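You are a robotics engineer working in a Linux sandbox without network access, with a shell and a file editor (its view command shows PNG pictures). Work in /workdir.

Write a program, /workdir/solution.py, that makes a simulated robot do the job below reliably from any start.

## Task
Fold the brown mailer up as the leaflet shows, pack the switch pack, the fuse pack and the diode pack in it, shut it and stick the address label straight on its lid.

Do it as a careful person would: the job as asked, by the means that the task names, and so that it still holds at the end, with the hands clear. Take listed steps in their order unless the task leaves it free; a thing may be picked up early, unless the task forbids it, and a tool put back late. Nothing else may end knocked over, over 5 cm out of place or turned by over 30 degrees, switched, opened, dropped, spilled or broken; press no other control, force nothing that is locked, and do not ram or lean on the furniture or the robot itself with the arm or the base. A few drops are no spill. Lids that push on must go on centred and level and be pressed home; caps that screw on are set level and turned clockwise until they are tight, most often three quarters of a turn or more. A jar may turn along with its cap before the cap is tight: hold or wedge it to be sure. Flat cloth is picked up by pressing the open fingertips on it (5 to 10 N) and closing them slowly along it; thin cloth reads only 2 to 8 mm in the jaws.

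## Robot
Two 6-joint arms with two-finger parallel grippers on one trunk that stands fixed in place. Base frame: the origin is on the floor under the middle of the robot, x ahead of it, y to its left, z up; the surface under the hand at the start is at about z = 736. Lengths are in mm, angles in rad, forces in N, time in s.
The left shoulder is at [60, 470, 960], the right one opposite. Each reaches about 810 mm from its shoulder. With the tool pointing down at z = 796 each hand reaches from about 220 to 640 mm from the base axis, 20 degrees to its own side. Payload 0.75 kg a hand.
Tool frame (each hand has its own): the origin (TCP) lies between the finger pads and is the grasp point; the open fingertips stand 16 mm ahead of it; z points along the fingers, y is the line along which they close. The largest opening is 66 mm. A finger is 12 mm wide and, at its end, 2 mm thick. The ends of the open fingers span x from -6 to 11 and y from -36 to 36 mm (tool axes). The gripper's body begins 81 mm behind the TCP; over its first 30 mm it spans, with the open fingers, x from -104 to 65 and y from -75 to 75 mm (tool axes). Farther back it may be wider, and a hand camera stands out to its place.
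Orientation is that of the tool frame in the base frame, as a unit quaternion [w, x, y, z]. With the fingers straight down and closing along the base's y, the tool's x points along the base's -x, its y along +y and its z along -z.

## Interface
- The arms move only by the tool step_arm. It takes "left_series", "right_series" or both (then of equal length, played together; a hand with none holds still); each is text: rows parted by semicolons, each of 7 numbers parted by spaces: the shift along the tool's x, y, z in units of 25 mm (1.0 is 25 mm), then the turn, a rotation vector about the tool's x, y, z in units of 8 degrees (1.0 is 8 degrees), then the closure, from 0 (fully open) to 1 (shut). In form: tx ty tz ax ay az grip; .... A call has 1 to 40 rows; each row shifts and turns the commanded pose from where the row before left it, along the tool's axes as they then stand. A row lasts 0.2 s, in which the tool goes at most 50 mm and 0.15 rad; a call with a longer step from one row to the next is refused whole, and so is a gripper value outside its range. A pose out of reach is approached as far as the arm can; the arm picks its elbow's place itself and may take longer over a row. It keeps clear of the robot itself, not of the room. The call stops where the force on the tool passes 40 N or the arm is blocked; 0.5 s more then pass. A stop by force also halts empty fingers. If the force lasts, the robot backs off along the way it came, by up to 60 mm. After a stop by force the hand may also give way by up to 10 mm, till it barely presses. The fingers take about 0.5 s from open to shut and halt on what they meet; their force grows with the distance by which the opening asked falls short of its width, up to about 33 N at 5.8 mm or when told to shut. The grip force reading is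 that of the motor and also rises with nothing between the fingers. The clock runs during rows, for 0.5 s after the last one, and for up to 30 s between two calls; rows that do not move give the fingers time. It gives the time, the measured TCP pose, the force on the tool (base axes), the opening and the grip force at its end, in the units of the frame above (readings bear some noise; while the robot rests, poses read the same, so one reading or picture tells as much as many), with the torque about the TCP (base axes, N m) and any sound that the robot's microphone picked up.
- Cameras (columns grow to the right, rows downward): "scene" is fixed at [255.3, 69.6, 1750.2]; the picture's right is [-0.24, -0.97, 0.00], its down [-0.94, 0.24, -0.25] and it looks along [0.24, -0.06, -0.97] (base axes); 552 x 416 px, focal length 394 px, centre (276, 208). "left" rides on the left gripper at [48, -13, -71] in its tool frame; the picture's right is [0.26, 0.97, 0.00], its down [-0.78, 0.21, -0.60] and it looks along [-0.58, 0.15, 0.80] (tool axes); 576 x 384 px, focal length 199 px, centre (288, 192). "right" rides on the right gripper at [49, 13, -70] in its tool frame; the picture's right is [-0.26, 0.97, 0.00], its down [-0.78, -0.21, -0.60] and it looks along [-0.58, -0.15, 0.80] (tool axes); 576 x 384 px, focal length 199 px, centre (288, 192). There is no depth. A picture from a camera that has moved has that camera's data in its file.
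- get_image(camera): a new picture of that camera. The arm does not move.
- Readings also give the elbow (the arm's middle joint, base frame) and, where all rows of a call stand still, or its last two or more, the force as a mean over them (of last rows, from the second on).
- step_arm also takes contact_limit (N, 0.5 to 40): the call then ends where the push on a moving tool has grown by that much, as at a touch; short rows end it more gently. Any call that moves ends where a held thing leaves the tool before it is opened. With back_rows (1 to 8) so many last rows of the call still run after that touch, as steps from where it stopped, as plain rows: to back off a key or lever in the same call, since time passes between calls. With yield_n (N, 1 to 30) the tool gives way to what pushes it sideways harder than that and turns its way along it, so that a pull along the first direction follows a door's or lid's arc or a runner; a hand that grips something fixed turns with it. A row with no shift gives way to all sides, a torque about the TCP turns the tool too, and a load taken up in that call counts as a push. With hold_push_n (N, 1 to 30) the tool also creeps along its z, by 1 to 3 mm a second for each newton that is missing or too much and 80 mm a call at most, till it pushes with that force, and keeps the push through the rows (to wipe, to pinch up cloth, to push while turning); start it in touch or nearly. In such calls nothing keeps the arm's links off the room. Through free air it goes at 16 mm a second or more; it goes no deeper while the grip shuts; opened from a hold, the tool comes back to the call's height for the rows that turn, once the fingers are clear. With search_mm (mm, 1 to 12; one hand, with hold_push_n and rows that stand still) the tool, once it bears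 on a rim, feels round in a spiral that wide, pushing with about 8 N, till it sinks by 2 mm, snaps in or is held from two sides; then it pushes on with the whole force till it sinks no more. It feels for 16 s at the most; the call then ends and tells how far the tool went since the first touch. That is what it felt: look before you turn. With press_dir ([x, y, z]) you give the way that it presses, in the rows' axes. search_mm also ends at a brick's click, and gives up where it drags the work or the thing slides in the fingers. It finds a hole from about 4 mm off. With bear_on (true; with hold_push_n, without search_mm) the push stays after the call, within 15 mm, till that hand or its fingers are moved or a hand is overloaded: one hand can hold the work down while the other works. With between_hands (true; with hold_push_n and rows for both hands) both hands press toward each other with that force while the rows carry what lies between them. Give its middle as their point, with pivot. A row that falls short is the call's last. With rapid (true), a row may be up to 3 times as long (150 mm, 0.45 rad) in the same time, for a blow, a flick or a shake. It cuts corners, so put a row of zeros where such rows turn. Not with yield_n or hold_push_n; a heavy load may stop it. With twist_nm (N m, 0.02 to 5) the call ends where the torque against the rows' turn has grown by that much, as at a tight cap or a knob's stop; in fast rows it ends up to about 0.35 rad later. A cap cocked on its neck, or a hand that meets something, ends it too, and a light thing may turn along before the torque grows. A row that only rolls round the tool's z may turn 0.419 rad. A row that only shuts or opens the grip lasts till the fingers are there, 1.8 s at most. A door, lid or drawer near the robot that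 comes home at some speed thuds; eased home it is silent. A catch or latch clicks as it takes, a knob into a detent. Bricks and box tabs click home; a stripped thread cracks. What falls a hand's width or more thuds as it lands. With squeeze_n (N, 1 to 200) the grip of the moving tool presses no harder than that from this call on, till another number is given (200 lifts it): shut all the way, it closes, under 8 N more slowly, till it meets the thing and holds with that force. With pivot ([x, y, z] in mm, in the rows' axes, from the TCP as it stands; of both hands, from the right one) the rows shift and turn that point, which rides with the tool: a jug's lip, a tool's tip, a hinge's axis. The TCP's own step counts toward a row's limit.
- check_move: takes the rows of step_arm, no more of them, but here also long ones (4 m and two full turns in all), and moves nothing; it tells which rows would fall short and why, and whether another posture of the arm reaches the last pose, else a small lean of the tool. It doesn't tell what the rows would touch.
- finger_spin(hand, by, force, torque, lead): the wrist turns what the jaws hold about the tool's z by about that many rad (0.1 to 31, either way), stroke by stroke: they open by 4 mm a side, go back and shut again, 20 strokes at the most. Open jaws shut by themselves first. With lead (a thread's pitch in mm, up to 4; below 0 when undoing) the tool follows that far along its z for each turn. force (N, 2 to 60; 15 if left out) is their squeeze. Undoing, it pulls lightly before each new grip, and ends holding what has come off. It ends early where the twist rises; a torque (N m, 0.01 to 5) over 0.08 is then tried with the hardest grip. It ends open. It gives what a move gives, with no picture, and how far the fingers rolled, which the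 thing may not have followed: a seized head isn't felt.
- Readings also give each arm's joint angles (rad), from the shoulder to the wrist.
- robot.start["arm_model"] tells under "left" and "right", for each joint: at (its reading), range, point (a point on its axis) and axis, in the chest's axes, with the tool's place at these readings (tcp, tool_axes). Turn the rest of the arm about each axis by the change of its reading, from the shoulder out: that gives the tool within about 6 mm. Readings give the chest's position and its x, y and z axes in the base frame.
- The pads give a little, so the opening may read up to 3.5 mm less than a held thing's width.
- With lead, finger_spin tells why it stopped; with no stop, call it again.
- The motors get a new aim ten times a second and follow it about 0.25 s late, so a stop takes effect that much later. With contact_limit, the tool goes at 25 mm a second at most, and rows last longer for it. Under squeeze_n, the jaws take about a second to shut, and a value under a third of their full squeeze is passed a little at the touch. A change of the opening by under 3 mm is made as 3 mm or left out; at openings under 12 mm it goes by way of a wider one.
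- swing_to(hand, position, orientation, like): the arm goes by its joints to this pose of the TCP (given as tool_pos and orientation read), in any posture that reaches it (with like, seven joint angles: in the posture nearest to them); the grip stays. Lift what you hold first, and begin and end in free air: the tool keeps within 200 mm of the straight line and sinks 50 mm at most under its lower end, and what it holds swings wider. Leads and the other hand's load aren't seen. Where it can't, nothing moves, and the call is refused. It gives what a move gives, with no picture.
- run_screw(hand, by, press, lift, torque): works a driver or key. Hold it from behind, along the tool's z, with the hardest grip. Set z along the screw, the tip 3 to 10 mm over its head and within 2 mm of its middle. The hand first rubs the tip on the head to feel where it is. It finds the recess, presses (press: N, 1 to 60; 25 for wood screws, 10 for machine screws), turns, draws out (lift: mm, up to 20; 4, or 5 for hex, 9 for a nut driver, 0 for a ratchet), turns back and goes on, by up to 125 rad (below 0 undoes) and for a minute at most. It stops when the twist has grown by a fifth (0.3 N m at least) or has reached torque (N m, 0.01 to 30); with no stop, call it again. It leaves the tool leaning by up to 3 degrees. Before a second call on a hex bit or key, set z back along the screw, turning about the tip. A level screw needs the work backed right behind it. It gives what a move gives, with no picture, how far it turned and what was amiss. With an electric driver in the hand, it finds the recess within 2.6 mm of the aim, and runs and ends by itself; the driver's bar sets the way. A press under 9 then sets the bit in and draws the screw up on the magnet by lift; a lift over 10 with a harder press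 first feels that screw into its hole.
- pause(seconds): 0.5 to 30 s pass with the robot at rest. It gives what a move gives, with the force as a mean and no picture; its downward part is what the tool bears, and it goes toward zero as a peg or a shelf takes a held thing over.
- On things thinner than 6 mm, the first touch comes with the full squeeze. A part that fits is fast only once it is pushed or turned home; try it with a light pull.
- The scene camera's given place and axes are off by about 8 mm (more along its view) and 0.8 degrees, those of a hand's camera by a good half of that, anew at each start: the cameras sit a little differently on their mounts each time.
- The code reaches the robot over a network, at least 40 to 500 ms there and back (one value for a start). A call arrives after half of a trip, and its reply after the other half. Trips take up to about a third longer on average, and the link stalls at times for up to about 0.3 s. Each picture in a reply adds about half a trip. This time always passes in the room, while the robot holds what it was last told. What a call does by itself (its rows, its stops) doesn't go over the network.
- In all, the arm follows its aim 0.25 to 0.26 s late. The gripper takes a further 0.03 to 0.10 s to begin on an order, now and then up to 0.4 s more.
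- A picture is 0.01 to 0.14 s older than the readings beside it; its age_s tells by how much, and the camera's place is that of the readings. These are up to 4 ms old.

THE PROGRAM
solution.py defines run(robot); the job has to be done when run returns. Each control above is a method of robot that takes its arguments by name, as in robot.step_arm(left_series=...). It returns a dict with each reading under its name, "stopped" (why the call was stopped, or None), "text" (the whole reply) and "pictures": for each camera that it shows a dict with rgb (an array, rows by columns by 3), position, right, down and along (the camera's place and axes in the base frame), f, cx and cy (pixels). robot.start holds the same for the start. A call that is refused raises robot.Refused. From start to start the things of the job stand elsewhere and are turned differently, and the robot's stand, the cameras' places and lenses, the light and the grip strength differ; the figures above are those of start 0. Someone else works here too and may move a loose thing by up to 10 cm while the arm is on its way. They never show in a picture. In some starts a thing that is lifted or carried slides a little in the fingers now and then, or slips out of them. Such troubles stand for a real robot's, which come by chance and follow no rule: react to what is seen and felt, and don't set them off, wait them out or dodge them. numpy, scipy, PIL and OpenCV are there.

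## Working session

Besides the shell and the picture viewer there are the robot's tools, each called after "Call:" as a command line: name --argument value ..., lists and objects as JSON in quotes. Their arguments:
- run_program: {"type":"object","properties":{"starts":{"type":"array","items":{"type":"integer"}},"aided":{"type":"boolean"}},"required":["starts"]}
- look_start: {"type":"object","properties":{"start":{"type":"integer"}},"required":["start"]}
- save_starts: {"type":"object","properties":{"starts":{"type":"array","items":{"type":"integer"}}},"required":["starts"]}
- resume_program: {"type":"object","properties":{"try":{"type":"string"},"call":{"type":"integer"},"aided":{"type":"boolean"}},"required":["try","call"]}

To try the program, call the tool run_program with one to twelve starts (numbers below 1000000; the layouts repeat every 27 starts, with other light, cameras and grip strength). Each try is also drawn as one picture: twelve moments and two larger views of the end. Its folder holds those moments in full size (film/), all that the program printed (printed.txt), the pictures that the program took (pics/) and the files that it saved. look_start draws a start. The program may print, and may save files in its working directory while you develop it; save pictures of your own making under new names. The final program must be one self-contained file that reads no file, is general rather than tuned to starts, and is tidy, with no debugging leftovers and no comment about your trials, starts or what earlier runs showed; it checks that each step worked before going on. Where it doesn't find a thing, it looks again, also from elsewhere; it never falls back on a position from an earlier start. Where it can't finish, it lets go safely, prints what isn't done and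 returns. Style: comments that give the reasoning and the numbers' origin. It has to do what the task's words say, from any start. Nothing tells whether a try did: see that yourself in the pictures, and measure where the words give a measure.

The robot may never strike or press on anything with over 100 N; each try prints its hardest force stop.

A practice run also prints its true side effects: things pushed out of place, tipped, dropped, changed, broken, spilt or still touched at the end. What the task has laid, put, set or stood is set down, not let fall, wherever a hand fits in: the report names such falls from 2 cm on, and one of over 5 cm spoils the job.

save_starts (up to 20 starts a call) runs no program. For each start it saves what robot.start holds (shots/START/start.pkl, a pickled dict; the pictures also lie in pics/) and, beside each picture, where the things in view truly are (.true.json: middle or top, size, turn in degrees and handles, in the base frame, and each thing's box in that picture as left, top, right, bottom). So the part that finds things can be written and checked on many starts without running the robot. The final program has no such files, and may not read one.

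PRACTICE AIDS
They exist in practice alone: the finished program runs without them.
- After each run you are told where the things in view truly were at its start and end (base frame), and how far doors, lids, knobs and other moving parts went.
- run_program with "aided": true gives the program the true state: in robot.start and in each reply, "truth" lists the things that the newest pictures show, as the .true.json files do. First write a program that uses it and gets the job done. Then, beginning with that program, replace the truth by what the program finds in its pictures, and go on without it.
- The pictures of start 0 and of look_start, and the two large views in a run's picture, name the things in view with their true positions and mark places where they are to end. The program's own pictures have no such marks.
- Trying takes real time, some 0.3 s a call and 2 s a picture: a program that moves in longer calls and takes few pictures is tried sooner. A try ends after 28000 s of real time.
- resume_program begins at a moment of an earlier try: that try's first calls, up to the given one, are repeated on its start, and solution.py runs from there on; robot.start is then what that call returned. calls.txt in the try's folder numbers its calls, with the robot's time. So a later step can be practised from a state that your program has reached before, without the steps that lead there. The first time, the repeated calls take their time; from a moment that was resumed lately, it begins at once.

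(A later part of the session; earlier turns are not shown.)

```bash
cd /workdir && cat src/00_head.py src/10_geometry.py src/35_arms.py src/58_planning.py src/65_handling.py dev/hooks.py dev/aid.py dev/x_back.py go.sh l.sh
```

```text
"""Fold the brown mailer, pack it, shut it and label it.

Lengths are in mm and forces in N.  Joint angles are in rad, all other angles
in degrees.  A pose is a 4 x 4 matrix; most helpers also take stacks of them.
"""
import copy
import itertools
import re
from collections import namedtuple

import cv2
import numpy as np
from scipy import ndimage, optimize, sparse
from scipy.sparse.csgraph import dijkstra
from scipy.spatial.transform import Rotation


class Setback(Exception):
    """A step went wrong in such a way that a new look and a new try may help."""


class GiveUp(Exception):
    """The job cannot be finished."""
# ---------------------------------------------------------------------------
# Geometry
# ---------------------------------------------------------------------------

X, Y, Z = np.eye(3)
LEVEL = np.array([1.0, 1.0, 0.0])


def norm(v):
    return np.linalg.norm(v, axis=-1)


def unit(v):
    v = np.asarray(v, float)
    return v / np.maximum(norm(v), 1e-12)[..., None]


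def dot(a, b):
    return (np.asarray(a) * b).sum(-1)


def sind(angle):
    return np.sin(np.radians(angle))


def cosd(angle):
    return np.cos(np.radians(angle))


def wrap(angle, period=360.0):
    return (angle + period / 2) % period - period / 2


def pose_of(axes=np.eye(3), origin=np.zeros(3)):
    axes, origin = np.asarray(axes, float), np.asarray(origin, float)
    pose = np.zeros(np.broadcast_shapes(axes.shape[:-2], origin.shape[:-1]) + (4, 4))
    pose[..., :3, :3], pose[..., :3, 3], pose[..., 3, 3] = axes, origin, 1
    return pose


def shift(offset):
    return pose_of(origin=offset)


def rotate(pose, vector):
    return np.einsum('...ij,...j->...i', pose[..., :3, :3], np.asarray(vector, float))


def apply(pose, point):
    return rotate(pose, point) + pose[..., :3, 3]


def inverse(pose):
    back = pose_of(np.swapaxes(pose[..., :3, :3], -1, -2))
    back[..., :3, 3] = -rotate(back, pose[..., :3, 3])
    return back


def turn(axis, angle, through=np.zeros(3)):
    """Rotation about a line."""
    k = np.cross(np.eye(3), axis)
    angle = np.asarray(angle, float)[..., None, None]
    pose = pose_of(np.eye(3) + sind(angle) * k + (1 - cosd(angle)) * (k @ k))
    pose[..., :3, 3] = through - rotate(pose, through)
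    return pose


def nudge(twist):
    """The small motion given by a rotation vector (rad) and a shift."""
    return pose_of(Rotation.from_rotvec(twist[..., :3]).as_matrix(), twist[..., 3:])


def twist_of(pose):
    return np.concatenate([Rotation.from_matrix(pose[..., :3, :3]).as_rotvec(), pose[..., :3, 3]], -1)


def lying(x, y, z, yaw):
    """The pose of a thing that lies level."""
    return shift(np.stack(np.broadcast_arrays(x, y, z), -1)) @ turn(Z, yaw)


def heading(vector):
    return np.degrees(np.arctan2(vector[..., 1], vector[..., 0]))


def yaw_of(pose):
    return heading(pose[..., :3, 0])


def between(a, b, share, point=np.zeros(3)):
    """Poses from a to b in which the given point of the body goes straight."""
    share = np.asarray(share, float)[:, None]
    axes = a @ nudge(share * twist_of(inverse(a) @ b))
    return placed(axes, point, (1 - share) * apply(a, point) + share * apply(b, point))


def placed(orientation, point, target):
    """The pose with this orientation that has the body's point at the target."""
    return pose_of(orientation[..., :3, :3], target - rotate(orientation, point))
# ---------------------------------------------------------------------------
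# Driving the arms
# ---------------------------------------------------------------------------

# The servos are springs (N m per rad): to push, a joint is sent past its place.
STIFFNESS = np.array([170.0, 250.0, 230.0, 70.0, 150.0, 25.0])
# The weights of upper arm, forearm and hand: the joint that carries each, its place along the link, and N.
WEIGHTS = (1, 200, 7.8), (2, 170, 7.4), (5, 80, 8.8)
# A joint sags under its load, and friction, which grows with the load, leaves it short of its command.
SAG = np.array([2, 3, 2, 2, 2, 2]) / 1000  # rad per N m
FRICTION = np.array([2.5, 2, 2, 2.5, 4.5, 2.5]) / 1000  # rad
LOAD_FRICTION = np.array([1.9, 2.1, 1.4, 1.9, 1.9, 1.9]) / 1000  # rad per N m
MOTOR_LOW = np.array([-3.0, -1.7, 0.1, -3.04, 0.15, -3.04])
MOTOR_HIGH = np.array([3.0, 1.405, 2.88, 3.04, 2.19, 3.04])
ROW_SECONDS, ROW_SHIFT, ROW_TURN, CALL_ROWS = 0.2, 49.0, 0.147, 40
NO_PUSH = np.zeros(3)

# One step of a path: joints, opening of the fingers, force that the tip exerts.
Row = namedtuple('Row', 'q gap push')


class Arm:
    """One arm.  Its joint angles are the true ones: the readings plus their calibrated errors."""

    def __init__(self, name, reply):
        self.name, self.shoulder, self.reply = name, SHOULDER[name], reply
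        self.nominal_mount = inverse(self.reported()) @ camera_pose(reply['pictures'][name])
        self.set_errors(np.zeros(18))
        self.sent = self.reported()
        self.habits = np.zeros((2, 6))  # this arm's own extra sag and friction, as shares of the usual friction
        self.restart()

    def set_errors(self, errors):
        """Errors of the joints' zeros, of the camera's mount and of the arm's foot, six each."""
        self.zero = errors[:6]
        self.mount = self.nominal_mount @ nudge(errors[6:12])
        self.foot = self.usual_foot = shift(self.shoulder) @ nudge(errors[12:]) @ shift(-self.shoulder)

    def restart(self):
        """Go on from the measured pose."""
        self.q, self.sense, self.trim, self.push = self.joints(), np.zeros(6), np.zeros(6), NO_PUSH
        self.gap = float(np.clip(self.reading('gripper_width'), 0, OPEN))

    def reading(self, key):
        return np.array(self.reply[f'{self.name}_{key}'], float)

    def reported(self):
        axes = Rotation.from_quat(np.roll(self.reading('orientation'), -1))
        return pose_of(axes.as_matrix(), self.reading('tool_pos'))

    def joints(self):
        return backward(self.shoulder, self.reported()) + self.zero

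    def tool(self, q=None):
        """The tool's true pose, at the measured joints unless others are given."""
        return self.foot @ forward(self.shoulder, self.joints() if q is None else q)

    def solve(self, tool):
        return backward(self.shoulder, inverse(self.foot) @ tool)

    def balls(self, q, gap, which=slice(None)):
        frames = link_frames(self.shoulder, q)
        return np.concatenate([moved_balls(self.foot @ frames[-1], hand_balls(gap)[which]),
                               moved_balls(self.foot @ frames[2], FOREARM_BALLS)], -2)

    def torques(self, link, point, force):
        """What a force at this point of a link (6: the tool) does to the joints, in N m."""
        frames = np.array(link_frames(self.shoulder, self.q))
        moments = np.cross(apply(frames[link], point) - frames[:6, :3, 3], force) / 1000
        return dot(rotate(frames[:6], JOINT_AXES), moments) * (np.arange(6) <= link)

    def command(self, row):
        """The pose to ask for so that the arm ends up at the row's joints with the row's push."""
        self.sense = np.clip(self.sense + (row.q - self.q) / 0.001, -1, 1)
        self.q, self.gap, self.push = row
        load = sum(self.torques(link, place * Z, -weight * Z) for link, place, weight in WEIGHTS)
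        effort = self.torques(6, TIP, row.push)
        # Pressing down takes the arm's weight off the joints, and with it most of their friction.
        self.friction, rubbing = (FRICTION + LOAD_FRICTION * abs(net) for net in (load, load - effort))
        lead = (self.friction * self.habits[0] - SAG * load + rubbing * self.sense * (1 + self.habits[1])
                + effort / STIFFNESS + self.trim)
        return forward(self.shoulder, np.clip(row.q - self.zero + lead, MOTOR_LOW, MOTOR_HIGH))

    def learn(self):
        """After a long move through free air: adapt to how far it missed."""
        miss = np.clip((self.q - self.joints()) / self.friction, -1, 1)
        self.habits += 0.1 * np.array([miss, miss * self.sense])


class Path:
    """Rows for one arm, built up from where it was last sent."""

    def __init__(self, arm):
        self.arm, self.rows = arm, []
        self.last = Row(arm.q, arm.gap, arm.push)

    def through(self, joints, gap=None, push=None):
        """Opening and push change evenly on the way."""
        first = self.last
        gap, push = first.gap if gap is None else gap, first.push if push is None else np.asarray(push)
        for k, q in enumerate(joints, 1):
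            share = k / len(joints)
            self.last = Row(q, first.gap + (gap - first.gap) * share, first.push + (push - first.push) * share)
            self.rows.append(self.last)
        return self

    def line(self, tool, speed=100.0, point=TIP, gap=None, push=None):
        start = self.arm.tool(self.last.q)
        rows = max(norm(apply(tool, point) - apply(start, point)) / (speed * ROW_SECONDS),
                   norm(twist_of(inverse(start) @ tool)[:3]) / 0.1)
        joints = self.arm.solve(between(start, tool, np.linspace(0, 1, int(rows) + 2)[1:], point))
        if joint_margin(joints).min() < -0.06 or abs(np.diff([self.last.q, *joints], axis=0)).max() > 0.6:
            raise Setback(f'the {self.arm.name} arm cannot follow a line')
        return self.through(joints, gap, push)

    def by(self, offset, speed=100.0, **changes):
        return self.line(shift(offset) @ self.arm.tool(self.last.q), speed, **changes)

    def wait(self, seconds=ROW_SECONDS, **changes):
        return self.through([self.last.q] * round(seconds / ROW_SECONDS), **changes)


def joint_line(a, b):
    """Joints from a (left out) to b, in steps of at most 35 mm and 0.13 rad of the tool."""
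    tools = forward(np.zeros(3), np.linspace(a, b, 13))
    steps = twist_of(inverse(tools[:-1]) @ tools[1:])
    rows = 12 * max(norm(steps[:, :3]).max() / 0.13, norm(steps[:, 3:]).max() / 35)
    return np.linspace(a, b, int(max(rows, abs(b - a).max() / 0.2)) + 2)[1:]


class Rig:
    """The robot's two arms and three cameras."""

    def __init__(self, robot):
        self.robot = robot
        self.left, self.right = self.arms = [Arm(name, robot.start) for name in SHOULDER]
        self.scene_pose = camera_pose(robot.start['pictures']['scene'])
        self.table_colours = {}
        self.table_z = 736.0  # from the robot's description; calibration replaces it
        self.heard = ''
        self.resynchronise()

    def other(self, arm):
        return self.right if arm is self.left else self.left

    def take(self, reply):
        for arm in self.arms:
            arm.reply = reply
        self.heard += ''.join(line for line in reply['text'].splitlines() if 'sound' in line)

    def move(self, *paths, **options):
        """Play the paths of one or both arms together."""
        paths = [path for path in paths if path.rows]
        if not paths:
            return
        for path in paths:
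            joints, gaps, _ = map(np.array, zip(*path.rows))
            tools = path.arm.tool(joints)
            if (apply(tools, TIP)[:, 2] - abs(tools[:, 2, 1]) * gaps / 2).min() < self.table_z - 6:
                raise Setback('a move would have led into the table')
        # The last row is given twice, so that the arm is at rest when it is read.
        count, rows = max(len(path.rows) for path in paths) + 1, {path.arm: path.rows for path in paths}
        self.play([[(arm.command(rows[arm][:k + 1][-1]) if arm in rows else arm.sent, arm.gap) for arm in self.arms]
                   for k in range(count)], options)

    def play(self, commands, options):
        """Send commands, each a pose and an opening for either arm, as rows that are short enough."""
        while commands:
            series, sources = ([], []), []
            while commands and len(sources) < CALL_ROWS:
                sources.append(commands)
                steps = np.array([twist_of(inverse(arm.sent) @ pose) for arm, (pose, _) in zip(self.arms, commands[0])])
                parts = int(max(norm(steps[:, :3]).max() / ROW_TURN, norm(steps[:, 3:]).max() / ROW_SHIFT)) + 1
                for arm, step, (_, gap), rows in zip(self.arms, steps / parts, commands[0], series):
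                    numbers = (*step[3:] / 25, *np.degrees(step[:3]) / 8, np.clip(1 - gap / OPEN, 0, 1))
                    rows.append(' '.join(f'{number:.6f}' for number in numbers))
                    arm.sent = arm.sent @ nudge(step)
                commands = commands[1:] if parts == 1 else commands
            reply = self.robot.step_arm(left_series=';'.join(series[0]), right_series=';'.join(series[1]), **options)
            self.take(reply)
            if reply['stopped'] or 'out of reach' in reply['text']:
                self.resynchronise()
                # Card that brushes both fingers counts as a thing held and lost; the move can go on from there.
                brushed = re.search(r'row (\d+).*held thing left', reply['stopped'] or '')
                if not brushed:
                    for arm in self.arms:
                        arm.restart()
                    raise Setback(f"a move was cut short ({str(reply['stopped'] or 'out of reach')[:60]})")
                commands = sources[:int(brushed[1])][-1]

    def resynchronise(self):
        """Rows are relative, so the commanded pose has to be known.  A swing to where the tool is sets it."""
        for arm in self.arms:
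            arm.sent = arm.reported()
            try:
                self.take(self.robot.swing_to(
                    hand=arm.name, position=arm.sent[:3, 3].tolist(), like=arm.reading('joint angles').tolist(),
                    orientation=np.roll(Rotation.from_matrix(arm.sent[:3, :3]).as_quat(), 1).tolist()))
            except self.robot.Refused:
                pass

    def pause(self, seconds):
        self.take(self.robot.pause(seconds=seconds))

    def settle(self, *arms, within=0.8):
        """In free air: correct what friction has left of the last move."""
        for _ in range(6):
            paths = []
            for arm in arms:
                goal, now = arm.q, arm.joints()
                if norm(apply(arm.tool(now), TIP) - apply(arm.tool(goal), TIP)) > within:
                    # Joints within a count of their encoders are left alone.  About half of an error is chance.
                    off = (goal - now) * (abs(goal - now) > [0.0012, 0.0012, 0.0015, 0.004, 0.003, 0.01])
                    arm.q, arm.trim = goal - off, np.clip(arm.trim + off / 2, -0.02, 0.02)
                    paths.append(Path(arm).through([goal]))
            if not paths:
                return
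            self.move(*paths)

    def view(self, arm=None):
        """A new picture from an arm's camera, or from the scene camera."""
        name = arm.name if arm else 'scene'
        picture = self.robot.get_image(camera=name)['pictures'][name]
        if name not in self.table_colours:
            self.table_colours[name] = table_colour(picture)
        return View(picture, arm.tool() @ arm.mount if arm else self.scene_pose, self.table_colours[name])
< truncated lines 349-583 >
...rived and not parts):
                    later, tasks = itertools.tee(later)
                    goal = stations.best_for(itertools.chain([task], tasks), self.random)
                if not parts or Stations.apart(stations.start, stations.poses[goal]) > 14:
                    track = stations.track(goal)
                    if not self.slide(track):
                        goal, shunned = None, shunned + [track[:3][-1]]
                    continue
            if self.approach(parts):
                return parts
        raise Setback('the mailer does not get to where it can be worked on')

    def reach_in(self, *parts):
        """The first two keys of a stroke are free of the card, so the aim can be corrected there."""
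        for k, within in enumerate((4.0, 2.0)):
            self.rig.move(*[self.path(part, [self.keys(part)[k]]).wait() for part in parts])
            self.rig.settle(*[part.arm for part in parts], within=within)

    def take_hold(self, *parts):
        """Go as far as the third key.  The arms are stiff: if a push is to have the force meant,
        it has to be reckoned from the height at which the tip truly came to rest."""
        self.reach_in(*parts)
        self.rig.move(*[self.path(part, [self.keys(part)[2]]) for part in parts])
        pushing = [part.arm for part in parts if part.arm.push.any()]
        for arm in pushing:
            arm.trim[:3] = 0
        self.rig.move(*[Path(arm).by(Z * (apply(arm.tool(), TIP) - apply(arm.tool(arm.q), TIP))) for arm in pushing])

    def lift_off(self, *arms, gap=None):
        """Take the load off where the hands are, open them if a gap is given, and draw them back."""
        self.rig.move(*[Path(arm).through([arm.joints()], push=NO_PUSH).wait(gap=gap).wait(0.6 if gap else 0).by(8 * Z, 40)
                        .line(shift(25 * Z) @ arm.tool() @ shift(-20 * Z)) for arm in arms])

    def slide(self, track):
        """Slide the mailer along the track as far as one hold allows.  Tells whether there was a hold."""
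        carry, parts, track = self.hold_for(track)
        if parts and self.approach(parts):
            carry(parts, np.concatenate([[self.mailer.pose], track[1:]]))
            self.look(*[part.arm for part in parts])
        return bool(parts)

    def hold_for(self, track):
        """The hold with which the mailer gets farthest: how it is used, its parts and its stretch of the track."""
        arms, shape = self.rig.arms, self.shape
        holds = [(self.tow, Task([stroke]), [arm], track) for stroke in handles(shape) for arm in arms[::-1]]
        if len(lying_spots(shape)):
            both = Task([pressing(shape, lying_spots(shape), push=-DRAGGING_FORCE * Z)] * 2, lambda a, b: np.where(norm(a - b) > DRAG_SPREAD, 0, np.inf))
            # One fingertip, near the centre of mass, can shift the blank but not turn it.
            straight = np.r_[True, np.cumprod(abs(wrap(yaw_of(track[1:]) - yaw_of(track[1]))) < 5) > 0]
            holds += [(self.drag, both, arms, track)] + [
                (self.drag, Task([pressing(shape, [(0, 80 if shape.angles['bottom'] > 5 else 25, CARD)], push=-DRAGGING_FORCE * Z)]), [arm], pose_of(track[0, :3, :3], track[straight, :3, 3]))
                for arm in arms]
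        costs = [[holding_costs(self.room, *part, poses) for part in zip(users, task.strokes)] for _, task, users, poses in holds]
        for limit, least in ((5, min(len(track), 4)), (20, 2)):
            for count, ((carry, task, users, poses), cost) in itertools.product(range(len(track), least - 1, -1), zip(holds, costs)):
                if count <= len(poses) and Stations.apart(poses[0], poses[count - 1]) > 12:
                    cost, parts = pair_up(users, task, [c[count - 1] for c in cost], poses[:count][::-3])
                    if cost < limit:
                        return carry, parts, poses[:count]
        return None, None, track

    def drag(self, parts, track):
        """Drag the blank by the friction of fingertips, looking after every few steps whether it still follows."""
        self.take_hold(*parts)
        holds = {arm: inverse(track[0]) @ arm.tool(arm.q) for arm, _, _ in parts}
        poses = Stations.in_steps(track, 10)
        for first in range(0, len(poses) - 1, 6):
            leg, paths = poses[first:first + 7], [Path(arm) for arm in holds]
            for path, hold in zip(paths, holds.values()):
                for q, ahead in zip(path.arm.solve(leg[1:] @ hold), unit(np.diff(apply(leg @ hold, TIP), axis=0))):
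                    path.through([q], push=DRAGGING_FORCE * (0.5 * ahead - Z))
            self.rig.move(*paths)
            self.mailer = self.mailer.at(leg[-1])
            self.look(*holds)
            if max(norm(apply(self.mailer.pose @ hold, TIP) - apply(arm.tool(), TIP)) for arm, hold in holds.items()) > 14:
                break
        self.lift_off(*holds)

    def tow(self, parts, track):
        """Take the mailer along by a flap.  That is lifted a little, so that the arm's sag does not press it on the table."""
        (part,), rig = parts, self.rig
        arm, keys = part.arm, self.keys(part)
        self.reach_in(part)
        tools = Stations.in_steps(track, 14) @ inverse(track[0]) @ keys[2].tool
        rig.move(self.path(part, keys[2:3]).by(4 * Z, 20).through(arm.solve(shift(4 * Z) @ tools)).by(-4 * Z, 20))
        self.mailer = self.mailer.at(track[-1])
        rig.move(self.path(part, self.keys(part)[3:]))

    def recover(self):
        """After a setback: let go, get clear and look afresh."""
        for arm in self.rig.arms:
            tip = apply(arm.tool(), TIP)
            if self.mailer.distance(tip) < arm.gap / 2 + 10 or tip[2] < self.rig.table_z + 40:
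                self.lift_off(arm, gap=max(arm.gap, 20 * (tip[2] > self.rig.table_z + 20)))
        self.park()
        self.look()

    def perform(self, parts, lift=0):
        """Make the first part's stroke while the other hand, if it has a part, holds the mailer."""
        worker, *holders = parts
        self.take_hold(*holders)
        holds = [self.keys(holder)[2] for holder in holders]
        for hold in holds:
            self.mailer = self.mailer.bent(hold.shape.angles)
            self.look(worker.arm)
        if lift:
            self.rig.move(*[Path(holder.arm).wait(push=NO_PUSH).by(lift * Z, 40) for holder in holders])
        self.take_hold(worker)
        if lift:
            self.rig.move(*[Path(holder.arm).by(-lift * Z, 30).wait(0.4, push=hold.push) for holder, hold in zip(holders, holds)])
        keys = self.keys(worker)
        found = worker.arm.tool(worker.arm.q) @ inverse(keys[2].tool)
        self.rig.move(self.path(worker, [key._replace(tool=found @ key.tool) for key in keys[3:]]))
        for holder in holders:
            self.lift_off(holder.arm, gap=holder.stroke.keys[0].gap)
# ---- development hooks (not part of the final program) ----
import pickle, time, os, sys, traceback, json
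np.set_printoptions(suppress=True, linewidth=220, precision=1)
SHORT={'bottom':'tip','front wall':'F','back wall':'B','right front ear':'RFe','right back ear':'RBe','left front ear':'LFe','left back ear':'LBe','right outer wall':'Ro','right wall top':'Rt','right inner wall':'Ri','left outer wall':'Lo','left wall top':'Lt','left inner wall':'Li','lid':'lid','right wing':'Rw','left wing':'Lw','tuck':'tuck'}
def tname(n): return 'brown mailer '+{'tuck':'tuck flap','right wing':'right lid wing','left wing':'left lid wing'}.get(n,n)
def astr(A): return ' '.join(f'{SHORT[k]}{v:.0f}' for k,v in A.items() if k in SHORT and abs(v)>1.5)
B=None
class Spy:
    def __init__(s,robot,n=0):
        s.r=robot; s.start=robot.start; s.Refused=robot.Refused; s.n=n; s.truth={}; s.fresh={}; s.f=open('log.txt','w',buffering=1); s.pk=open('log.pkl','wb'); s.t=0; s.t0=time.time(); s.note(robot.start)
        global SPY; SPY=s
    def note(s,r):
        s.fresh={t['name']:t for t in r.get('truth') or []}; s.truth.update(s.fresh); s.t=r.get('time',s.t)
    def __getattr__(s,k):
        if k.startswith('__'): raise AttributeError(k)
        def call(**kw):
            r=getattr(s.r,k)(**kw); s.n+=1; s.note(r)
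            e={a:b for a,b in r.items() if a!='pictures'}; e.update(n=s.n,call=k,camera=kw.get('camera'),cmd=B and {a.name:(a.sent,a.q,a.sense,a.push,a.zero,a.trim,a.foot,a.mount) for a in B.rig.arms},mailer=B and B.mailer and (B.mailer.pose,B.mailer.angles),true=(s.truth.get('brown mailer'),s.angles()))
            pickle.dump(e,s.pk); s.pk.flush()
            if r.get('stopped'): log('STOP',r['stopped'][:150])
            for l in r.get('text','').split('\n'):
                if 'sound' in l or 'short' in l: log('  >>',l[:200])
            return r
        return call
    def angles(s):
        A={n:s.truth[tname(n)]['now'] for n in NAMES if tname(n) in s.truth}; t=s.truth.get('brown mailer',{}).get('tilt',0)
        return dict(A,bottom=t*(t>12))
    def tstr(s):
        m=s.truth.get('brown mailer')
        return (f"M{[int(v) for v in m['centre']]}/{m['yaw']:.0f}/{m['tilt']:.0f} " if m else '')+astr(s.angles())
def log(*a): print(SPY.n,f'{SPY.t:.0f}s',*a,file=SPY.f)
def save(b,tag):
    rig=b.rig
    st=dict(n=SPY.n,truth=SPY.truth,arms=[dict(a.__dict__) for a in rig.arms],rig={k:v for k,v in rig.__dict__.items() if k not in('robot','left','right','arms')},
            pose=b.mailer.pose,angles=b.mailer.angles,room=b.room.__dict__,rest={k:v for k,v in b.__dict__.items() if k not in('rig','mailer','room')})
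    import gzip; pickle.dump(st,gzip.open(f'state_{SPY.n}.gz','wb',1)); log('SAVED',tag)
def load(b):
    """resume: find the saved state whose readings equal robot.start"""
    import gzip,glob
    me=os.getcwd().split('_')[-1]
    for f in [os.environ['STATE']] if 'STATE' in os.environ else [f for f in open('/workdir/dev/resume.txt').read().split() if f.split('/')[0].split('_')[-1]==me]:
        st=pickle.load(gzip.open(f'/workdir/runs/{f}.gz' if '/' in f else f'/workdir/mock/{f}.gz'))
        if all(norm(np.subtract(st['arms'][0]['reply'][k],SPY.start[k]))<3 for k in('left_tool_pos','right_tool_pos')) and abs(st['arms'][0]['reply']['time']-SPY.start['time'])<10: break
    else: raise SystemExit('no state matches')
    SPY.n=st['n']; SPY.truth={**st['truth'],**SPY.truth}
    for a,d in zip(b.rig.arms,st['arms']): a.habits=np.zeros((2,6)); a.__dict__.update(d)
    b.rig.__dict__.update(st['rig']); b.mailer=Mailer(st['pose'],st['angles']); b.room=Room.__new__(Room); b.room.__dict__.update(st['room']); b.__dict__.update(st['rest'])
def ps(p): return f'({p[0,3]:.1f},{p[1,3]:.1f})/{yaw_of(p):.1f}'
def wstr(p):
    w=p.stroke.ways; a=w.axes[p.way]; z=-a[:3,2]; az=heading(z); el=np.degrees(np.arcsin(np.clip(z[2],-1,1))); r=-yaw_of(inverse(leaning(az,el,0))@a)%360
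    return f'{p.arm.name[0].upper()}@{w.spot[p.way].round().astype(int).tolist()} az{az:.0f} el{el:.0f} r{r:.0f} f{w.follow[p.way]}'.replace(', ',',')
def tipm(b,arm,finger=0,gap=OPEN): return apply(inverse(b.mailer.pose)@arm.tool(),fingertip(finger,gap))
def fm(b,arm): return rotate(inverse(b.mailer.pose),arm.reading('wrist_force')).round()
def trace(cls,name,show):
    f=getattr(cls,name)
    def g(self,*a,**k):
        r=f(self,*a,**k); t=show(self,r,*a,**k)
        if t: log(name,t)
        return r
    setattr(cls,name,g)
_view=Rig.view
def _aided_view(self,arm=None):
    v=_view(self,arm)
    if B.mailer is not None: B.mailer=B.mailer.bent(SPY.angles())
    return v
Rig.view=_aided_view
LAST=[0]; OUT=[{}]
def show_look(b,r,*a):
    t=SPY.tstr().replace(', ',',')
    if t!=LAST[0] and not any(x.push.any() for x in b.rig.arms): LAST[0]=t; return f'{ps(b.mailer.pose)} {t}'
trace(Bench,'look',show_look)
trace(Handler,'drag',lambda b,r,parts,track:ps(track[-1]))
trace(Handler,'engage',lambda b,r,*a:' '.join(map(wstr,r)))
def begin(robot,cls):
    global B
    if robot.start['time']>1:
        B=b=cls.__new__(cls); b.rig=Rig.__new__(Rig); b.rig.robot=Spy(robot); b.rig.left,b.rig.right=b.rig.arms=[Arm.__new__(Arm) for _ in range(2)]; load(b)
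    else:
        B=b=cls(Spy(robot))
        b.rig.move(*[Path(a).through(joint_line(a.q,PARKED)) for a in b.rig.arms])
        log('scatter',b.calibrate(),ps(b.mailer.pose),b.rig.table_z,SPY.tstr()); save(b,'cal')
    return b
def run(robot):
    try: main(robot)
    except Exception: log(' < '.join(f'{f.name}:{f.lineno}' for f in traceback.extract_tb(sys.exc_info()[2])[::-1]),repr(sys.exc_info()[1]))
    raise SystemExit('test')
trace(Handler,'tow',lambda b,r,parts,track:wstr(parts[0])+ps(track[-1]))
def steps(b,STEPS,tries=2):
    for i,(t,tog,out,done) in enumerate(STEPS):
      for k in range(tries+1):
        if done(b.mailer.angles): break
        if k==tries: return
        def later():
            s=b.shape.bent(out)
            for t,_,o,_ in STEPS[i+1:]: yield t(s); s=s.bent(o)
        OUT[0]=out; task=t(b.shape); log('step',i,[len(k.ways.cost) for k in task.strokes])
        try:
            parts=b.engage(task,later(),tog)
            save(b,''); b.perform(parts,task.lift); b.look(*[p.arm for p in parts]); save(b,'')
        except Setback as e: log('SETBACK',i,e); b.recover()
    log('DONE')
def fine(name,rows=8):
    """log the true angles every few rows of this method"""
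    f=getattr(Handler,name)
    def g(b,*a,**k):
        global CALL_ROWS
        CALL_ROWS=rows; take=Rig.take; seen=[SPY.angles()]; o=[]
        def t(s,r):
            take(s,r); A=SPY.angles(); d={n:v for n,v in A.items() if abs(v-seen[0].get(n,0))>2.5}
            if d: seen[0].update(d); m=SPY.truth['brown mailer']; o.append(' '.join(f'{SHORT[k]}{v:.0f}' for k,v in d.items())+(f" T{m['tilt']:.0f}" if m['tilt']>1.5 else ''))
        Rig.take=t
        try: return f(b,*a,**k)
        finally:
            CALL_ROWS=40; Rig.take=take
            if o: log(name,'|'.join(o))
    setattr(Handler,name,g)
STEPS=[(tip_up,1,{'bottom':42,'back wall':42},lambda A:A['back wall']>25),
 (fold_front_wall,0,{'bottom':0,'front wall':82},lambda A:A['front wall']>65),
 (fold_back_wall,0,{'back wall':82},lambda A:A['back wall']>68)]
for d in SIDES:
    ear=lambda e,d=d:(lambda s:{'back':fold_back_ear,'front':fold_front_ear}[e](s,d),0,{f'{d} {e} ear':82},lambda A,n=f'{d} {e} ear':A[n]>68)
    sl=lambda A,d=d:sum(A[n] for n in side_panels(d))
    STEPS+=[ear('back'),(lambda s,d=d:crease_top(s,d),0,side_angles(d,0,64,0),lambda A,sl=sl:sl(A)>40),ear('front'),
      (right_back_wall,1,{'back wall':88},lambda A:A['back wall']>85),
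      (lambda s,d=d:roll_side(s,d),0,side_angles(d,90,90,90),lambda A,sl=sl:sl(A)>255)]
def main(robot):
    fine('perform',8)
    steps(begin(robot,Handler),STEPS,1)
#!/bin/bash
# go.sh tail state : build and dry-run
cd /workdir; [ -n "$2" ] && echo "${@:2}" > dev/resume.txt; python3 build.py dev/aid.py dev/$1.py && python3 dev/mock.py | tail -${N:-14} | cut -c1-200
#!/bin/bash
N=${N:-200} W=${W:-230} ./lg.sh | grep -v -e ' step ' -e ' drag ' -e ' tow ' | sed 's/look ([^ ]* /look /' | grep -v '/0 $'
```

```bash
cd /workdir && cat src/58_planning.py; sed -n 1,48p src/65_handling.py
```

```text
# ---------------------------------------------------------------------------
# Planning: which arm, which way, and where the mailer has to lie for it
# ---------------------------------------------------------------------------
# A task is one stroke, or two for the two hands (the second mostly holds the
# mailer down).  A station is a pose of the mailer on the table.

# mismatch tells from the two hands' spots what it costs to use them together.
# lift is how far the holding hand raises its part of the mailer while the other gets underneath.
Task = namedtuple('Task', 'strokes mismatch lift', defaults=(lambda a, b: 0, 0))
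Part = namedtuple('Part', 'arm stroke way')


def way_costs(room, arm, stroke, stations):
    """How awkward each way of the stroke is for the arm, by station and way; inf if it cannot be done."""
    wrists = np.array([apply(key.tool, -HAND * Z) for key in stroke.keys], np.float32)
    shoulders = apply(inverse(stations), arm.shoulder).astype(np.float32)
    station, way = np.nonzero(np.all([norm(w - shoulders[:, None]) < 598 for w in wrists], 0))
    strain, before = np.zeros(len(way)), None
    for key in stroke.keys:
        tool = stations[station] @ key.tool[way]
        q = arm.solve(tool)
        tip = apply(tool, fingertip(stroke.ways.finger[way], key.gap))
        # Each of these is 1 at its limit and 0 where there is room to spare.
        tight = [1 - joint_margin(q) / 0.12,
                 (35 - room.clearance(moved_balls(tool, hand_balls(key.gap)[SPARSE]))) / 25,
                 (25 - trunk_gap(arm.shoulder, tool)) / 15,
                 (abs(q - (q if before is None else before)).max(-1) - 0.5) / 0.4,
                 (40 - room.from_edge[room.cells(tip)]) / 25 * (tip[:, 2] < room.table_z + 8)]
        strain = np.max([strain, *tight], 0)
        station, way, strain, before = (values[strain < 1] for values in (station, way, strain, q))
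    costs = np.full((len(stations), len(stroke.ways.cost)), np.inf)
    # The arms were calibrated with the forearm rolled by up to 1.6 rad, and an arm that is
    # nearly straight has little say in how hard it pushes.
    costs[station, way] = (stroke.ways.cost[way] + 4 * strain ** 2 + 0.3 * before[:, 3] ** 2
                           + 5 * np.maximum(0.9 - before[:, 2], 0) ** 2)
    return costs


def holding_costs(room, arm, stroke, track):
    """The same for keeping hold from the start of a track up to each of its poses.  No joint may flip on the way."""
    costs = way_costs(room, arm, stroke, track)
    costs[1:][abs(np.diff(arm.solve(track[:, None] @ stroke.keys[2].tool), axis=0)).max(-1) > 0.6] = np.inf
    return np.maximum.accumulate(costs)


def swept_balls(arm, stroke, ways, station):
    """The room that the arm takes in the course of each of these ways."""
    keys = stroke.keys[::-1][::1 + len(stroke.keys) // 8]
    return np.concatenate([arm.balls(arm.solve(station @ key.tool[ways]), key.gap, SPARSE) for key in keys], -2)


def cheapest(costs, count):
    order = np.argsort(costs)[:count]
    return order[np.isfinite(costs[order])]


def pair_up(arms, task, costs, stations):
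    """The cheapest ways that keep the arms clear of each other at all these stations.  Gives the cost and the parts."""
    strokes = task.strokes
    # A little chance in the short list keeps it from being all of one kind.
    ways = [cheapest(c + np.random.default_rng(0).uniform(0, 3, len(c)), 100) for c in costs]
    if not all(map(len, ways)):
        return np.inf, None
    if len(strokes) == 1:
        return costs[0].min(), [Part(arms[0], strokes[0], costs[0].argmin())]
    total = (costs[0][ways[0], None] + costs[1][ways[1]]
             + task.mismatch(strokes[0].ways.spot[ways[0], None], strokes[1].ways.spot[ways[1]]))
    first, second = ([swept_balls(*part, station).astype(np.float32) for station in stations]
                     for part in zip(arms, strokes, ways))
    best = (np.inf, None)
    for k, row in enumerate(total):
        worth = np.flatnonzero(row < best[0])
        if len(worth):
            apart = np.min([balls_apart(a[k], b[worth]) for a, b in zip(first, second)], 0)
            row = row[worth] + np.where(apart > 10, 4 * np.maximum((35 - apart) / 25, 0) ** 2, np.inf)
            if row.min() < best[0]:
                best = (row.min(), list(map(Part, arms, strokes, (ways[0][k], ways[1][worth[row.argmin()]]))))
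    return best


def has_room(room, task, stations):
    """Whether the mailer can go through the task's shapes at these stations."""
    return np.all([room.crowding(key.shape, stations) < 1 for key in task.strokes[0].keys[2::3]], 0)


def cast_task(room, arms, task, station):
    """Share a task out among the arms.  Gives the cost and the parts."""
    if not has_room(room, task, station[None]):
        return np.inf, None
    return min((pair_up(order, task, [way_costs(room, *part, station[None])[0] for part in zip(order, task.strokes)],
                        [station]) for order in (arms, arms[::-1])), key=lambda option: option[0])


# Two fingertips turn the blank without slipping if they press small panels at least this far apart.
DRAG_SPREAD = 240.0


def lying_spots(shape):
    """The middles of the small panels that lie flat on the table, on their top face."""
    return np.reshape([shape.corners(name).mean(0) * LEVEL + CARD * Z for name in NAMES
                       if shape.corners(name)[:, 2].max() < 6 and name.endswith(('ear', 'wing', 'er wall'))], (-1, 3))


def hold_strain(room, arms, shape, stations):
    """Roughly how hard it is to shift and to turn the mailer at these stations: from 0 (easy) to 1 (impossible)."""
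    towing = np.full(len(stations), np.inf)
    for count, stroke, arm in itertools.product((4, 24), handles(shape), arms[::-1]):
        dear = towing > 3
        towing[dear] = np.minimum(towing[dear], way_costs(room, arm, stroke.thinned(count), stations[dear]).min(1, initial=np.inf))
    spots = lying_spots(shape)
    there = apply(stations[:, None], spots)
    left, right = np.maximum([(norm((there - shoulder) * LEVEL) - 600) / 60 for shoulder in SHOULDER.values()],
                             np.maximum((45 - room.from_edge[room.cells(there)]) / 25, 0.25))
    a, b = np.nonzero(norm(spots - spots[:, None]) > DRAG_SPREAD)
    turning = np.minimum(np.clip(towing / 6 - 0.5, 0, 1), np.maximum(left[:, a], right[:, b]).min(1, initial=1))
    return np.minimum(turning, np.minimum(left, right).min(1, initial=1)), turning


class Stations:
    """A grid of stations, and the shortest way to slide the mailer to each of them."""

    TICKS = np.arange(200, 621, 20.0), np.arange(-420, 161, 20.0), np.arange(0, 360, 10.0)
    LEVER = 2.5  # mm of sliding that a degree of turning counts as

    def __init__(self, room, arms, mailer, shunned=()):
        self.room, self.arms, self.start = room, arms, mailer.pose
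        x, y, yaw = np.meshgrid(*self.TICKS, indexing='ij')
        self.poses = lying(x, y, room.table_z, yaw).reshape(-1, 4, 4)
        self.crowding = np.concatenate([room.crowding(mailer, part) for part in np.array_split(self.poses, 30)])
        free, strains = self.crowding < 1, np.ones((2, x.size))
        strains[:, free] = np.maximum(self.crowding[free], hold_strain(room, arms, mailer.at(np.eye(4)), self.poses[free]))
        for pose in shunned:
            strains[1, self.apart(self.poses, pose) < 36] = 1
        toll, turning_toll = np.where(strains < 1, 1 + 30 * strains ** 2, np.inf)
        self.crowding = strains[0]
        index = np.arange(x.size).reshape(x.shape)
        links = []
        for step in itertools.product((-1, 0, 1), repeat=3):
            a, b = index.ravel(), np.roll(index, step, (0, 1, 2)).ravel()
            length = self.apart(self.poses[a], self.poses[b])
            tolls = np.maximum(turning_toll[a], turning_toll[b]) if step[2] else toll[b]
            links.append(np.c_[a, b, length * np.where(length > 0, tolls, 0)][length < 40])
        near = np.flatnonzero(self.apart(self.poses, self.start) < 36)
        links.append(np.c_[np.full(len(near), x.size), near, (self.apart(self.poses[near], self.start) + 1) * toll[near]])
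        a, b, length = np.concatenate(links).T
        use = np.isfinite(length) & (length > 0)
        graph = sparse.csr_matrix((length[use], (a[use].astype(int), b[use].astype(int))), (x.size + 1,) * 2)
        effort, self.previous = dijkstra(graph, indices=x.size, return_predecessors=True)
        self.effort = effort[:-1]

    @classmethod
    def apart(cls, a, b):
        return np.hypot(norm(a[..., :2, 3] - b[..., :2, 3]), cls.LEVER * wrap(yaw_of(a) - yaw_of(b)))

    @classmethod
    def in_steps(cls, track, step):
        return np.concatenate([track[:1]] + [between(a, b, np.linspace(0, 1, int(cls.apart(a, b) / step) + 2)[1:])
                                             for a, b in zip(track, track[1:])])

    def track(self, goal):
        """The poses on the way from the start to a station."""
        if goal == len(self.poses):
            return self.start[None]
        return np.concatenate([self.track(self.previous[goal]), self.poses[[goal]]])

    def best_for(self, tasks, random):
        """A station that serves the first of the tasks and as many as possible of those after it."""
        open_to = np.flatnonzero(np.isfinite(self.effort))
        stations = random.permutation(open_to)[:1500]
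        costs = self.effort[stations] / 200 + 6 * self.crowding[stations] ** 2
        rounds = []
        for task in tasks:
            alone = np.array([[way_costs(self.room, arm, stroke.thinned(60), self.poses[stations]).min(1, initial=np.inf)
                               for stroke in task.strokes] for arm in self.arms])
            costs = costs + (alone[:, 0] + alone[::-1, 1:].sum(1)).min(0)
            keep = cheapest(costs, 600)
            keep = keep[has_room(self.room, task, self.poses[stations[keep]])][:400] if len(keep) else keep
            if not len(keep):
                break
            stations, costs = stations[keep], costs[keep]
            rounds.append((task, stations, costs))
        # So far each arm was taken by itself; the best few stations now have to pass the full test.
        served = {}
        for _, stations, _ in rounds:
            for station in stations[[k * k for k in range(8) if k * k < len(stations)]]:
                if station not in served:
                    costs = (cast_task(self.room, self.arms, task, self.poses[station])[0] for task, _, _ in rounds)
                    gains = np.cumsum([9 - cost for cost in itertools.takewhile(np.isfinite, costs)])
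                    served[station] = max(gains, default=-np.inf) - self.effort[station] / 200 - 6 * self.crowding[station] ** 2
        if max(served.values(), default=-np.inf) == -np.inf:
            raise Setback('there is no place on the table where the arms can do this')
        return max(served, key=served.get)
# ---------------------------------------------------------------------------
# Handling the mailer
# ---------------------------------------------------------------------------

# Card grips the table about as hard as it is pressed on it, and a fingertip grips card a little better.
DRAGGING_FORCE = 13.0


class Handler(Bench):
    def keys(self, part):
        """A part's keys in the room, for the mailer as it is known now."""
        pose = self.mailer.pose
        return [key._replace(tool=pose @ key.tool, push=rotate(pose, key.push))
                for key in part.stroke.single(part.way, self.shape)]

    def path(self, part, keys):
        path = Path(part.arm)
        for key in keys:
            path.line(key.tool, key.speed, fingertip(part.stroke.ways.finger[part.way], key.gap), key.gap, key.push)
            path.wait(key.wait)
        return path

    def approach(self, parts):
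        """Bring the hands to their first keys.  Tells whether the mailer is still as it was."""
        firsts = {part.arm: self.keys(part)[0] for part in parts}
        self.travel({**{arm: (PARKED, OPEN) for arm in self.rig.arms},
                     **{arm: (arm.solve(key.tool), key.gap) for arm, key in firsts.items()}})
        before = self.mailer
        self.look(*firsts)
        return (Stations.apart(before.pose, self.mailer.pose) < 12
                and all(abs(before.angles[name] - self.mailer.angles[name]) < 10 for name in NAMES))

    def engage(self, task, later=(), together=0):
        """Make ready for a task, sliding the mailer if need be to where it and later ones can be done."""
        goal, shunned = None, []
        for _ in range(14):
            cost, parts = cast_task(self.room, self.rig.arms, task, self.mailer.pose)
            later, tasks = itertools.tee(later)
            if cost > 7 or goal is not None or any(cast_task(self.room, self.rig.arms, other, self.mailer.pose)[0] > 7
                                                   for other in itertools.islice(tasks, together)):
                stations = Stations(self.room, self.rig.arms, self.mailer, shunned)
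                arrived = goal is not None and Stations.apart(stations.start, stations.poses[goal]) < 14
                if goal is None or stations.effort[goal] == np.inf or (arrived and not parts):
                    later, tasks = itertools.tee(later)
                    goal = stations.best_for(itertools.chain([task], tasks), self.random)
                if not parts or Stations.apart(stations.start, stations.poses[goal]) > 14:
                    track = stations.track(goal)
                    if not self.slide(track):
```

```bash
cd /workdir && cat > dev/x_lock.py <<'EOF'
def st(b,tag,*arms):
    A=SPY.angles(); log(tag,' '.join(f'{SHORT[k]}{A[k]:.1f}'+('' if tname(k) in SPY.fresh else '?') for k in ['front wall','back wall',*side_panels('right')]),SPY.truth['brown mailer']['tilt'],*[(tipm(b,a,0,0).round(),fm(b,a),float(a.reading('gripper_width'))) for a in arms])
def main(robot):
    b=begin(robot,Handler); rig=b.rig
    s=b.shape; log(ps(b.mailer.pose))
    for pitch in (102,100,98,96,94):
        k=rolling(s,side_panels('right'),range(-20,21,5),[((90,70,107),pitch,5,36),((90,70,107),pitch,50,36),((90,90,90),pitch,50,18)])
        c,parts=cast_task(b.room,rig.arms,Task([k]),b.mailer.pose); log(pitch,len(k.ways.cost),c)
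        if parts: break
    p=parts[0]; log(wstr(p)); L=p.arm
    b.approach(parts); b.reach_in(p); keys=b.keys(p); out=rotate(b.mailer.pose,X)
    keys=[q._replace(tool=shift(out*(6 if q.gap>20 else 0))@q.tool) for q in keys]
    rig.move(b.path(p,keys[2:4])); st(b,'around',L)
    for n in (14,200):
        rig.move(b.path(p,[keys[4]._replace(gap=0.0,wait=1)]),squeeze_n=n); st(b,f'squeeze{n}',L)
        rig.move(Path(L).wait(.6,push=-8*Z).wait(1)); st(b,'push',L)
        rig.move(b.path(p,[keys[3]._replace(wait=1)])); st(b,'open',L)
    b.lift_off(L); rig.move(Path(L).by(50*Z)); b.look(L)
    save(b,'')
EOF
N=20 ./go.sh x_lock 079_start8/state_399
```

```text
399 772s (371.5,-74.4)/108.2
399 772s 102 13 2.758237511957609
399 772s R@[146,-5,0] az-12 el0 r270 f0
403 786s around F81.7? B88.2? Ro89.5 Rt71.0 Ri104.1 0 (array([83., -5., 11.]), array([ 1.,  4., -6.]), 36.0)
404 789s squeeze14 F81.7? B88.2? Ro89.5 Rt71.0 Ri104.1 0 (array([86., -5., 13.]), array([ 1.,  4., -6.]), 36.0)
405 792s push F81.7? B88.2? Ro89.5 Rt71.0 Ri104.1 0 (array([86., -5., 13.]), array([ 1.,  4., -6.]), 36.0)
406 794s open F81.7? B88.2? Ro89.5 Rt71.0 Ri104.1 0 (array([83., -5., 11.]), array([ 1.,  4., -6.]), 36.0)
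407 796s squeeze200 F81.7? B88.2? Ro89.5 Rt71.0 Ri104.1 0 (array([86., -5., 13.]), array([ 1.,  4., -6.]), 36.0)
408 799s push F81.7? B88.2? Ro89.5 Rt71.0 Ri104.1 0 (array([86., -5., 13.]), array([ 1.,  4., -6.]), 36.0)
409 801s open F81.7? B88.2? Ro89.5 Rt71.0 Ri104.1 0 (array([83., -5., 11.]), array([ 1.,  4., -6.]), 36.0)
```

Call:
resume_program --try "079_start8" --call 399 --aided true

```text
start 8: the program crashed; ended at 807 s after 16 calls; force stops 0; side effects: none; picture: runs/081_start8/film.png
truly, at the start (base frame, mm): brown mailer middle [460.0, -242.0, 746.0], turned 3.0 degrees; switch pack middle [305.0, 65.0, 753.0], turned 39.0 degrees; brown mailer inside top [460.0, -238.0, 748.0], turned 3.0 degrees; fuse pack middle [399.0, 77.0, 753.0], turned 27.0 degrees; diode pack middle [413.0, 158.0, 753.0], turned 112.0 degrees; address label middle [541.0, 6.0, 820.0], turned -60.0 degrees; brown mailer left outer wall middle [346.0, -249.0, 746.0], turned to -0.0 degrees (shut 90.0, open 0.0); brown mailer left wall top middle [311.0, -251.0, 746.0], turned to -0.0 degrees (shut 90.0, open 0.0); brown mailer left back ear middle [353.0, -167.0, 746.0], turned to 0.0 degrees (shut 90.0, open 0.0); brown mailer tuck flap middle [446.0, -1.0, 746.0], turned to -0.0 degrees (shut 90.0, open 0.0); brown mailer left inner wall middle [277.0, -253.0, 746.0], turned to -0.0 degrees (shut 90.0, open 0.0); brown mailer left front ear middle [363.0, -330.0, 746.0], turned to -0.0 degrees (shut 90.0, open 0.0); brown mailer back wall middle [456.0, -159.0, 746.0], turned to -0.0 degrees (shut 90.0, open 0.0); brown mailer left lid wing middle [356.0, -84.0, 746.0], turned to 0.0 degrees (shut 90.0, open 0.0); brown mailer front wall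 middle [465.0, -325.0, 746.0], turned to 0.0 degrees (shut 90.0, open 0.0); brown mailer lid middle [451.0, -78.0, 746.0], turned to -0.0 degrees (shut 90.0, open 0.0)
truly, at the end (base frame, mm): brown mailer middle [371.0, -72.0, 746.0], turned 109.0 degrees; switch pack middle [294.0, 116.0, 753.0], turned 20.0 degrees; brown mailer inside top [367.0, -73.0, 748.0], turned 109.0 degrees; fuse pack middle [418.0, 87.0, 753.0], turned 20.0 degrees; diode pack middle [413.0, 158.0, 753.0], turned 112.0 degrees; address label middle [541.0, 6.0, 820.0], turned -60.0 degrees; brown mailer right wall top middle [345.0, 4.0, 810.0], turned to 80.2 degrees (shut 90.0, open 0.0); brown mailer right lid wing middle [289.0, 1.0, 859.0], turned to 0.7 degrees (shut 90.0, open 0.0); brown mailer right inner wall middle [346.0, 0.0, 780.0], turned to 99.1 degrees (shut 90.0, open 0.0); brown mailer right outer wall middle [344.0, 7.0, 778.0], turned to 89.6 degrees (shut 90.0, open 0.0); brown mailer right front ear middle [374.0, 13.0, 777.0], turned to 89.4 degrees (shut 90.0, open 0.0); brown mailer lid middle [319.0, -90.0, 859.0], turned to 0.5 degrees (shut 90.0, open 0.0); brown mailer right back ear middle [317.0, -6.0, 777.0], turned to 89.4 degrees (shut 90.0, open 0.0); brown mailer tuck flap middle [317.0, -90.0, 937.0], turned to -0.0 degrees (shut 90.0, open 0.0); brown mailer front wall middle [421.0, -55.0, 778.0], turned to 88.0 degrees (shut 90.0, open 0.0); brown mailer back wall middle [321.0, -89.0, 778.0], turned to 87.9 degrees (shut 90.0, open 0.0)
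truly, parts that move: brown mailer left outer wall turns from 90 (shut) to 0 (open) degrees: -0 at the start, -0 to -0 on the way, -0 at the end; brown mailer left wall top turns from 90 (shut) to 0 (open) degrees: -0 at the start, -0 to -0 on the way, -0 at the end; brown mailer left back ear turns from 90 (shut) to 0 (open) degrees: 0 at the start, -1 to 0 on the way, -1 at the end; brown mailer tuck flap turns from 90 (shut) to 0 (open) degrees: -0 at the start, -0 to -0 on the way, -0 at the end; brown mailer left inner wall turns from 90 (shut) to 0 (open) degrees: -0 at the start, -0 to -0 on the way, -0 at the end; brown mailer left front ear turns from 90 (shut) to 0 (open) degrees: -0 at the start, -0 to -0 on the way, -0 at the end; brown mailer back wall turns from 90 (shut) to 0 (open) degrees: -0 at the start, -0 to 88.1 on the way, 87.9 at the end; brown mailer left lid wing turns from 90 (shut) to 0 (open) degrees: 0 at the start, -1.4 to 0 on the way, -1.4 at the end
test
```

```bash
cd /workdir && cat runs/081_start8/log.txt; ls runs/081_start8/pics runs/081_start8/film
```

```text
399 773s (371.5,-74.4)/108.2
399 773s 102 13 2.758237511957609
399 773s R@[146,-5,0] az-12 el0 r270 f0
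402 778s look (371.3,-74.2)/108.2 M[372,-75,746]/108/0 F82 B88 RBe89 RFe89 Ro90 Rt71 Ri104
405 788s around F81.7 B88.1 Ro89.5 Rt71.0 Ri104.1 0 (array([84., -3., 12.]), array([-12.,  18.,   5.]), 36.0)
406 790s squeeze14 F81.6 B88.1 Ro90.4 Rt70.9 Ri109.2 1 (array([87., -4., 14.]), array([  6., -10.,   5.]), 13.5)
407 793s push F81.6 B88.1 Ro90.4 Rt71.7 Ri108.4 0 (array([86., -2., 12.]), array([-2.,  3.,  7.]), 13.7)
408 795s open F81.7 B85.3 Ro89.6 Rt78.8 Ri100.4 0 (array([85., -6., 17.]), array([ 11., -16.,  -6.]), 35.6)
409 797s squeeze200 F82.1 B85.3 Ro90.4 Rt79.2 Ri101.2 1 (array([85., -7., 19.]), array([-14.,  16.,   9.]), 12.4)
410 800s push F82.4 B85.5 Ro90.4 Rt79.9 Ri100.5 0 (array([85., -6., 18.]), array([ 5., -9., 11.]), 12.8)
411 802s open F88.0 B87.9 Ro89.6 Rt80.2 Ri99.1 0 (array([86., -5., 17.]), array([ 10., -14.,  -6.]), 35.8)
415 806s look (370.2,-70.8)/109.1 M[371,-72,746]/109/0 F88 B88 RBe89 RFe89 Ro90 Rt80 Ri99
415 806s SAVED 
runs/081_start8/film:
00_772s.png
01_772s.png
02_779s.png
03_779s.png
04_779s.png
05_779s.png
06_806s.png
07_806s.png
08_806s.png
09_806s.png
10_807s.png
11_807s.png

runs/081_start8/pics:
461_left.json
461_left.png
463_scene.json
463_scene.png
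464_right.json
464_right.png
476_scene.json
476_scene.png
477_right.json
477_right.png
```

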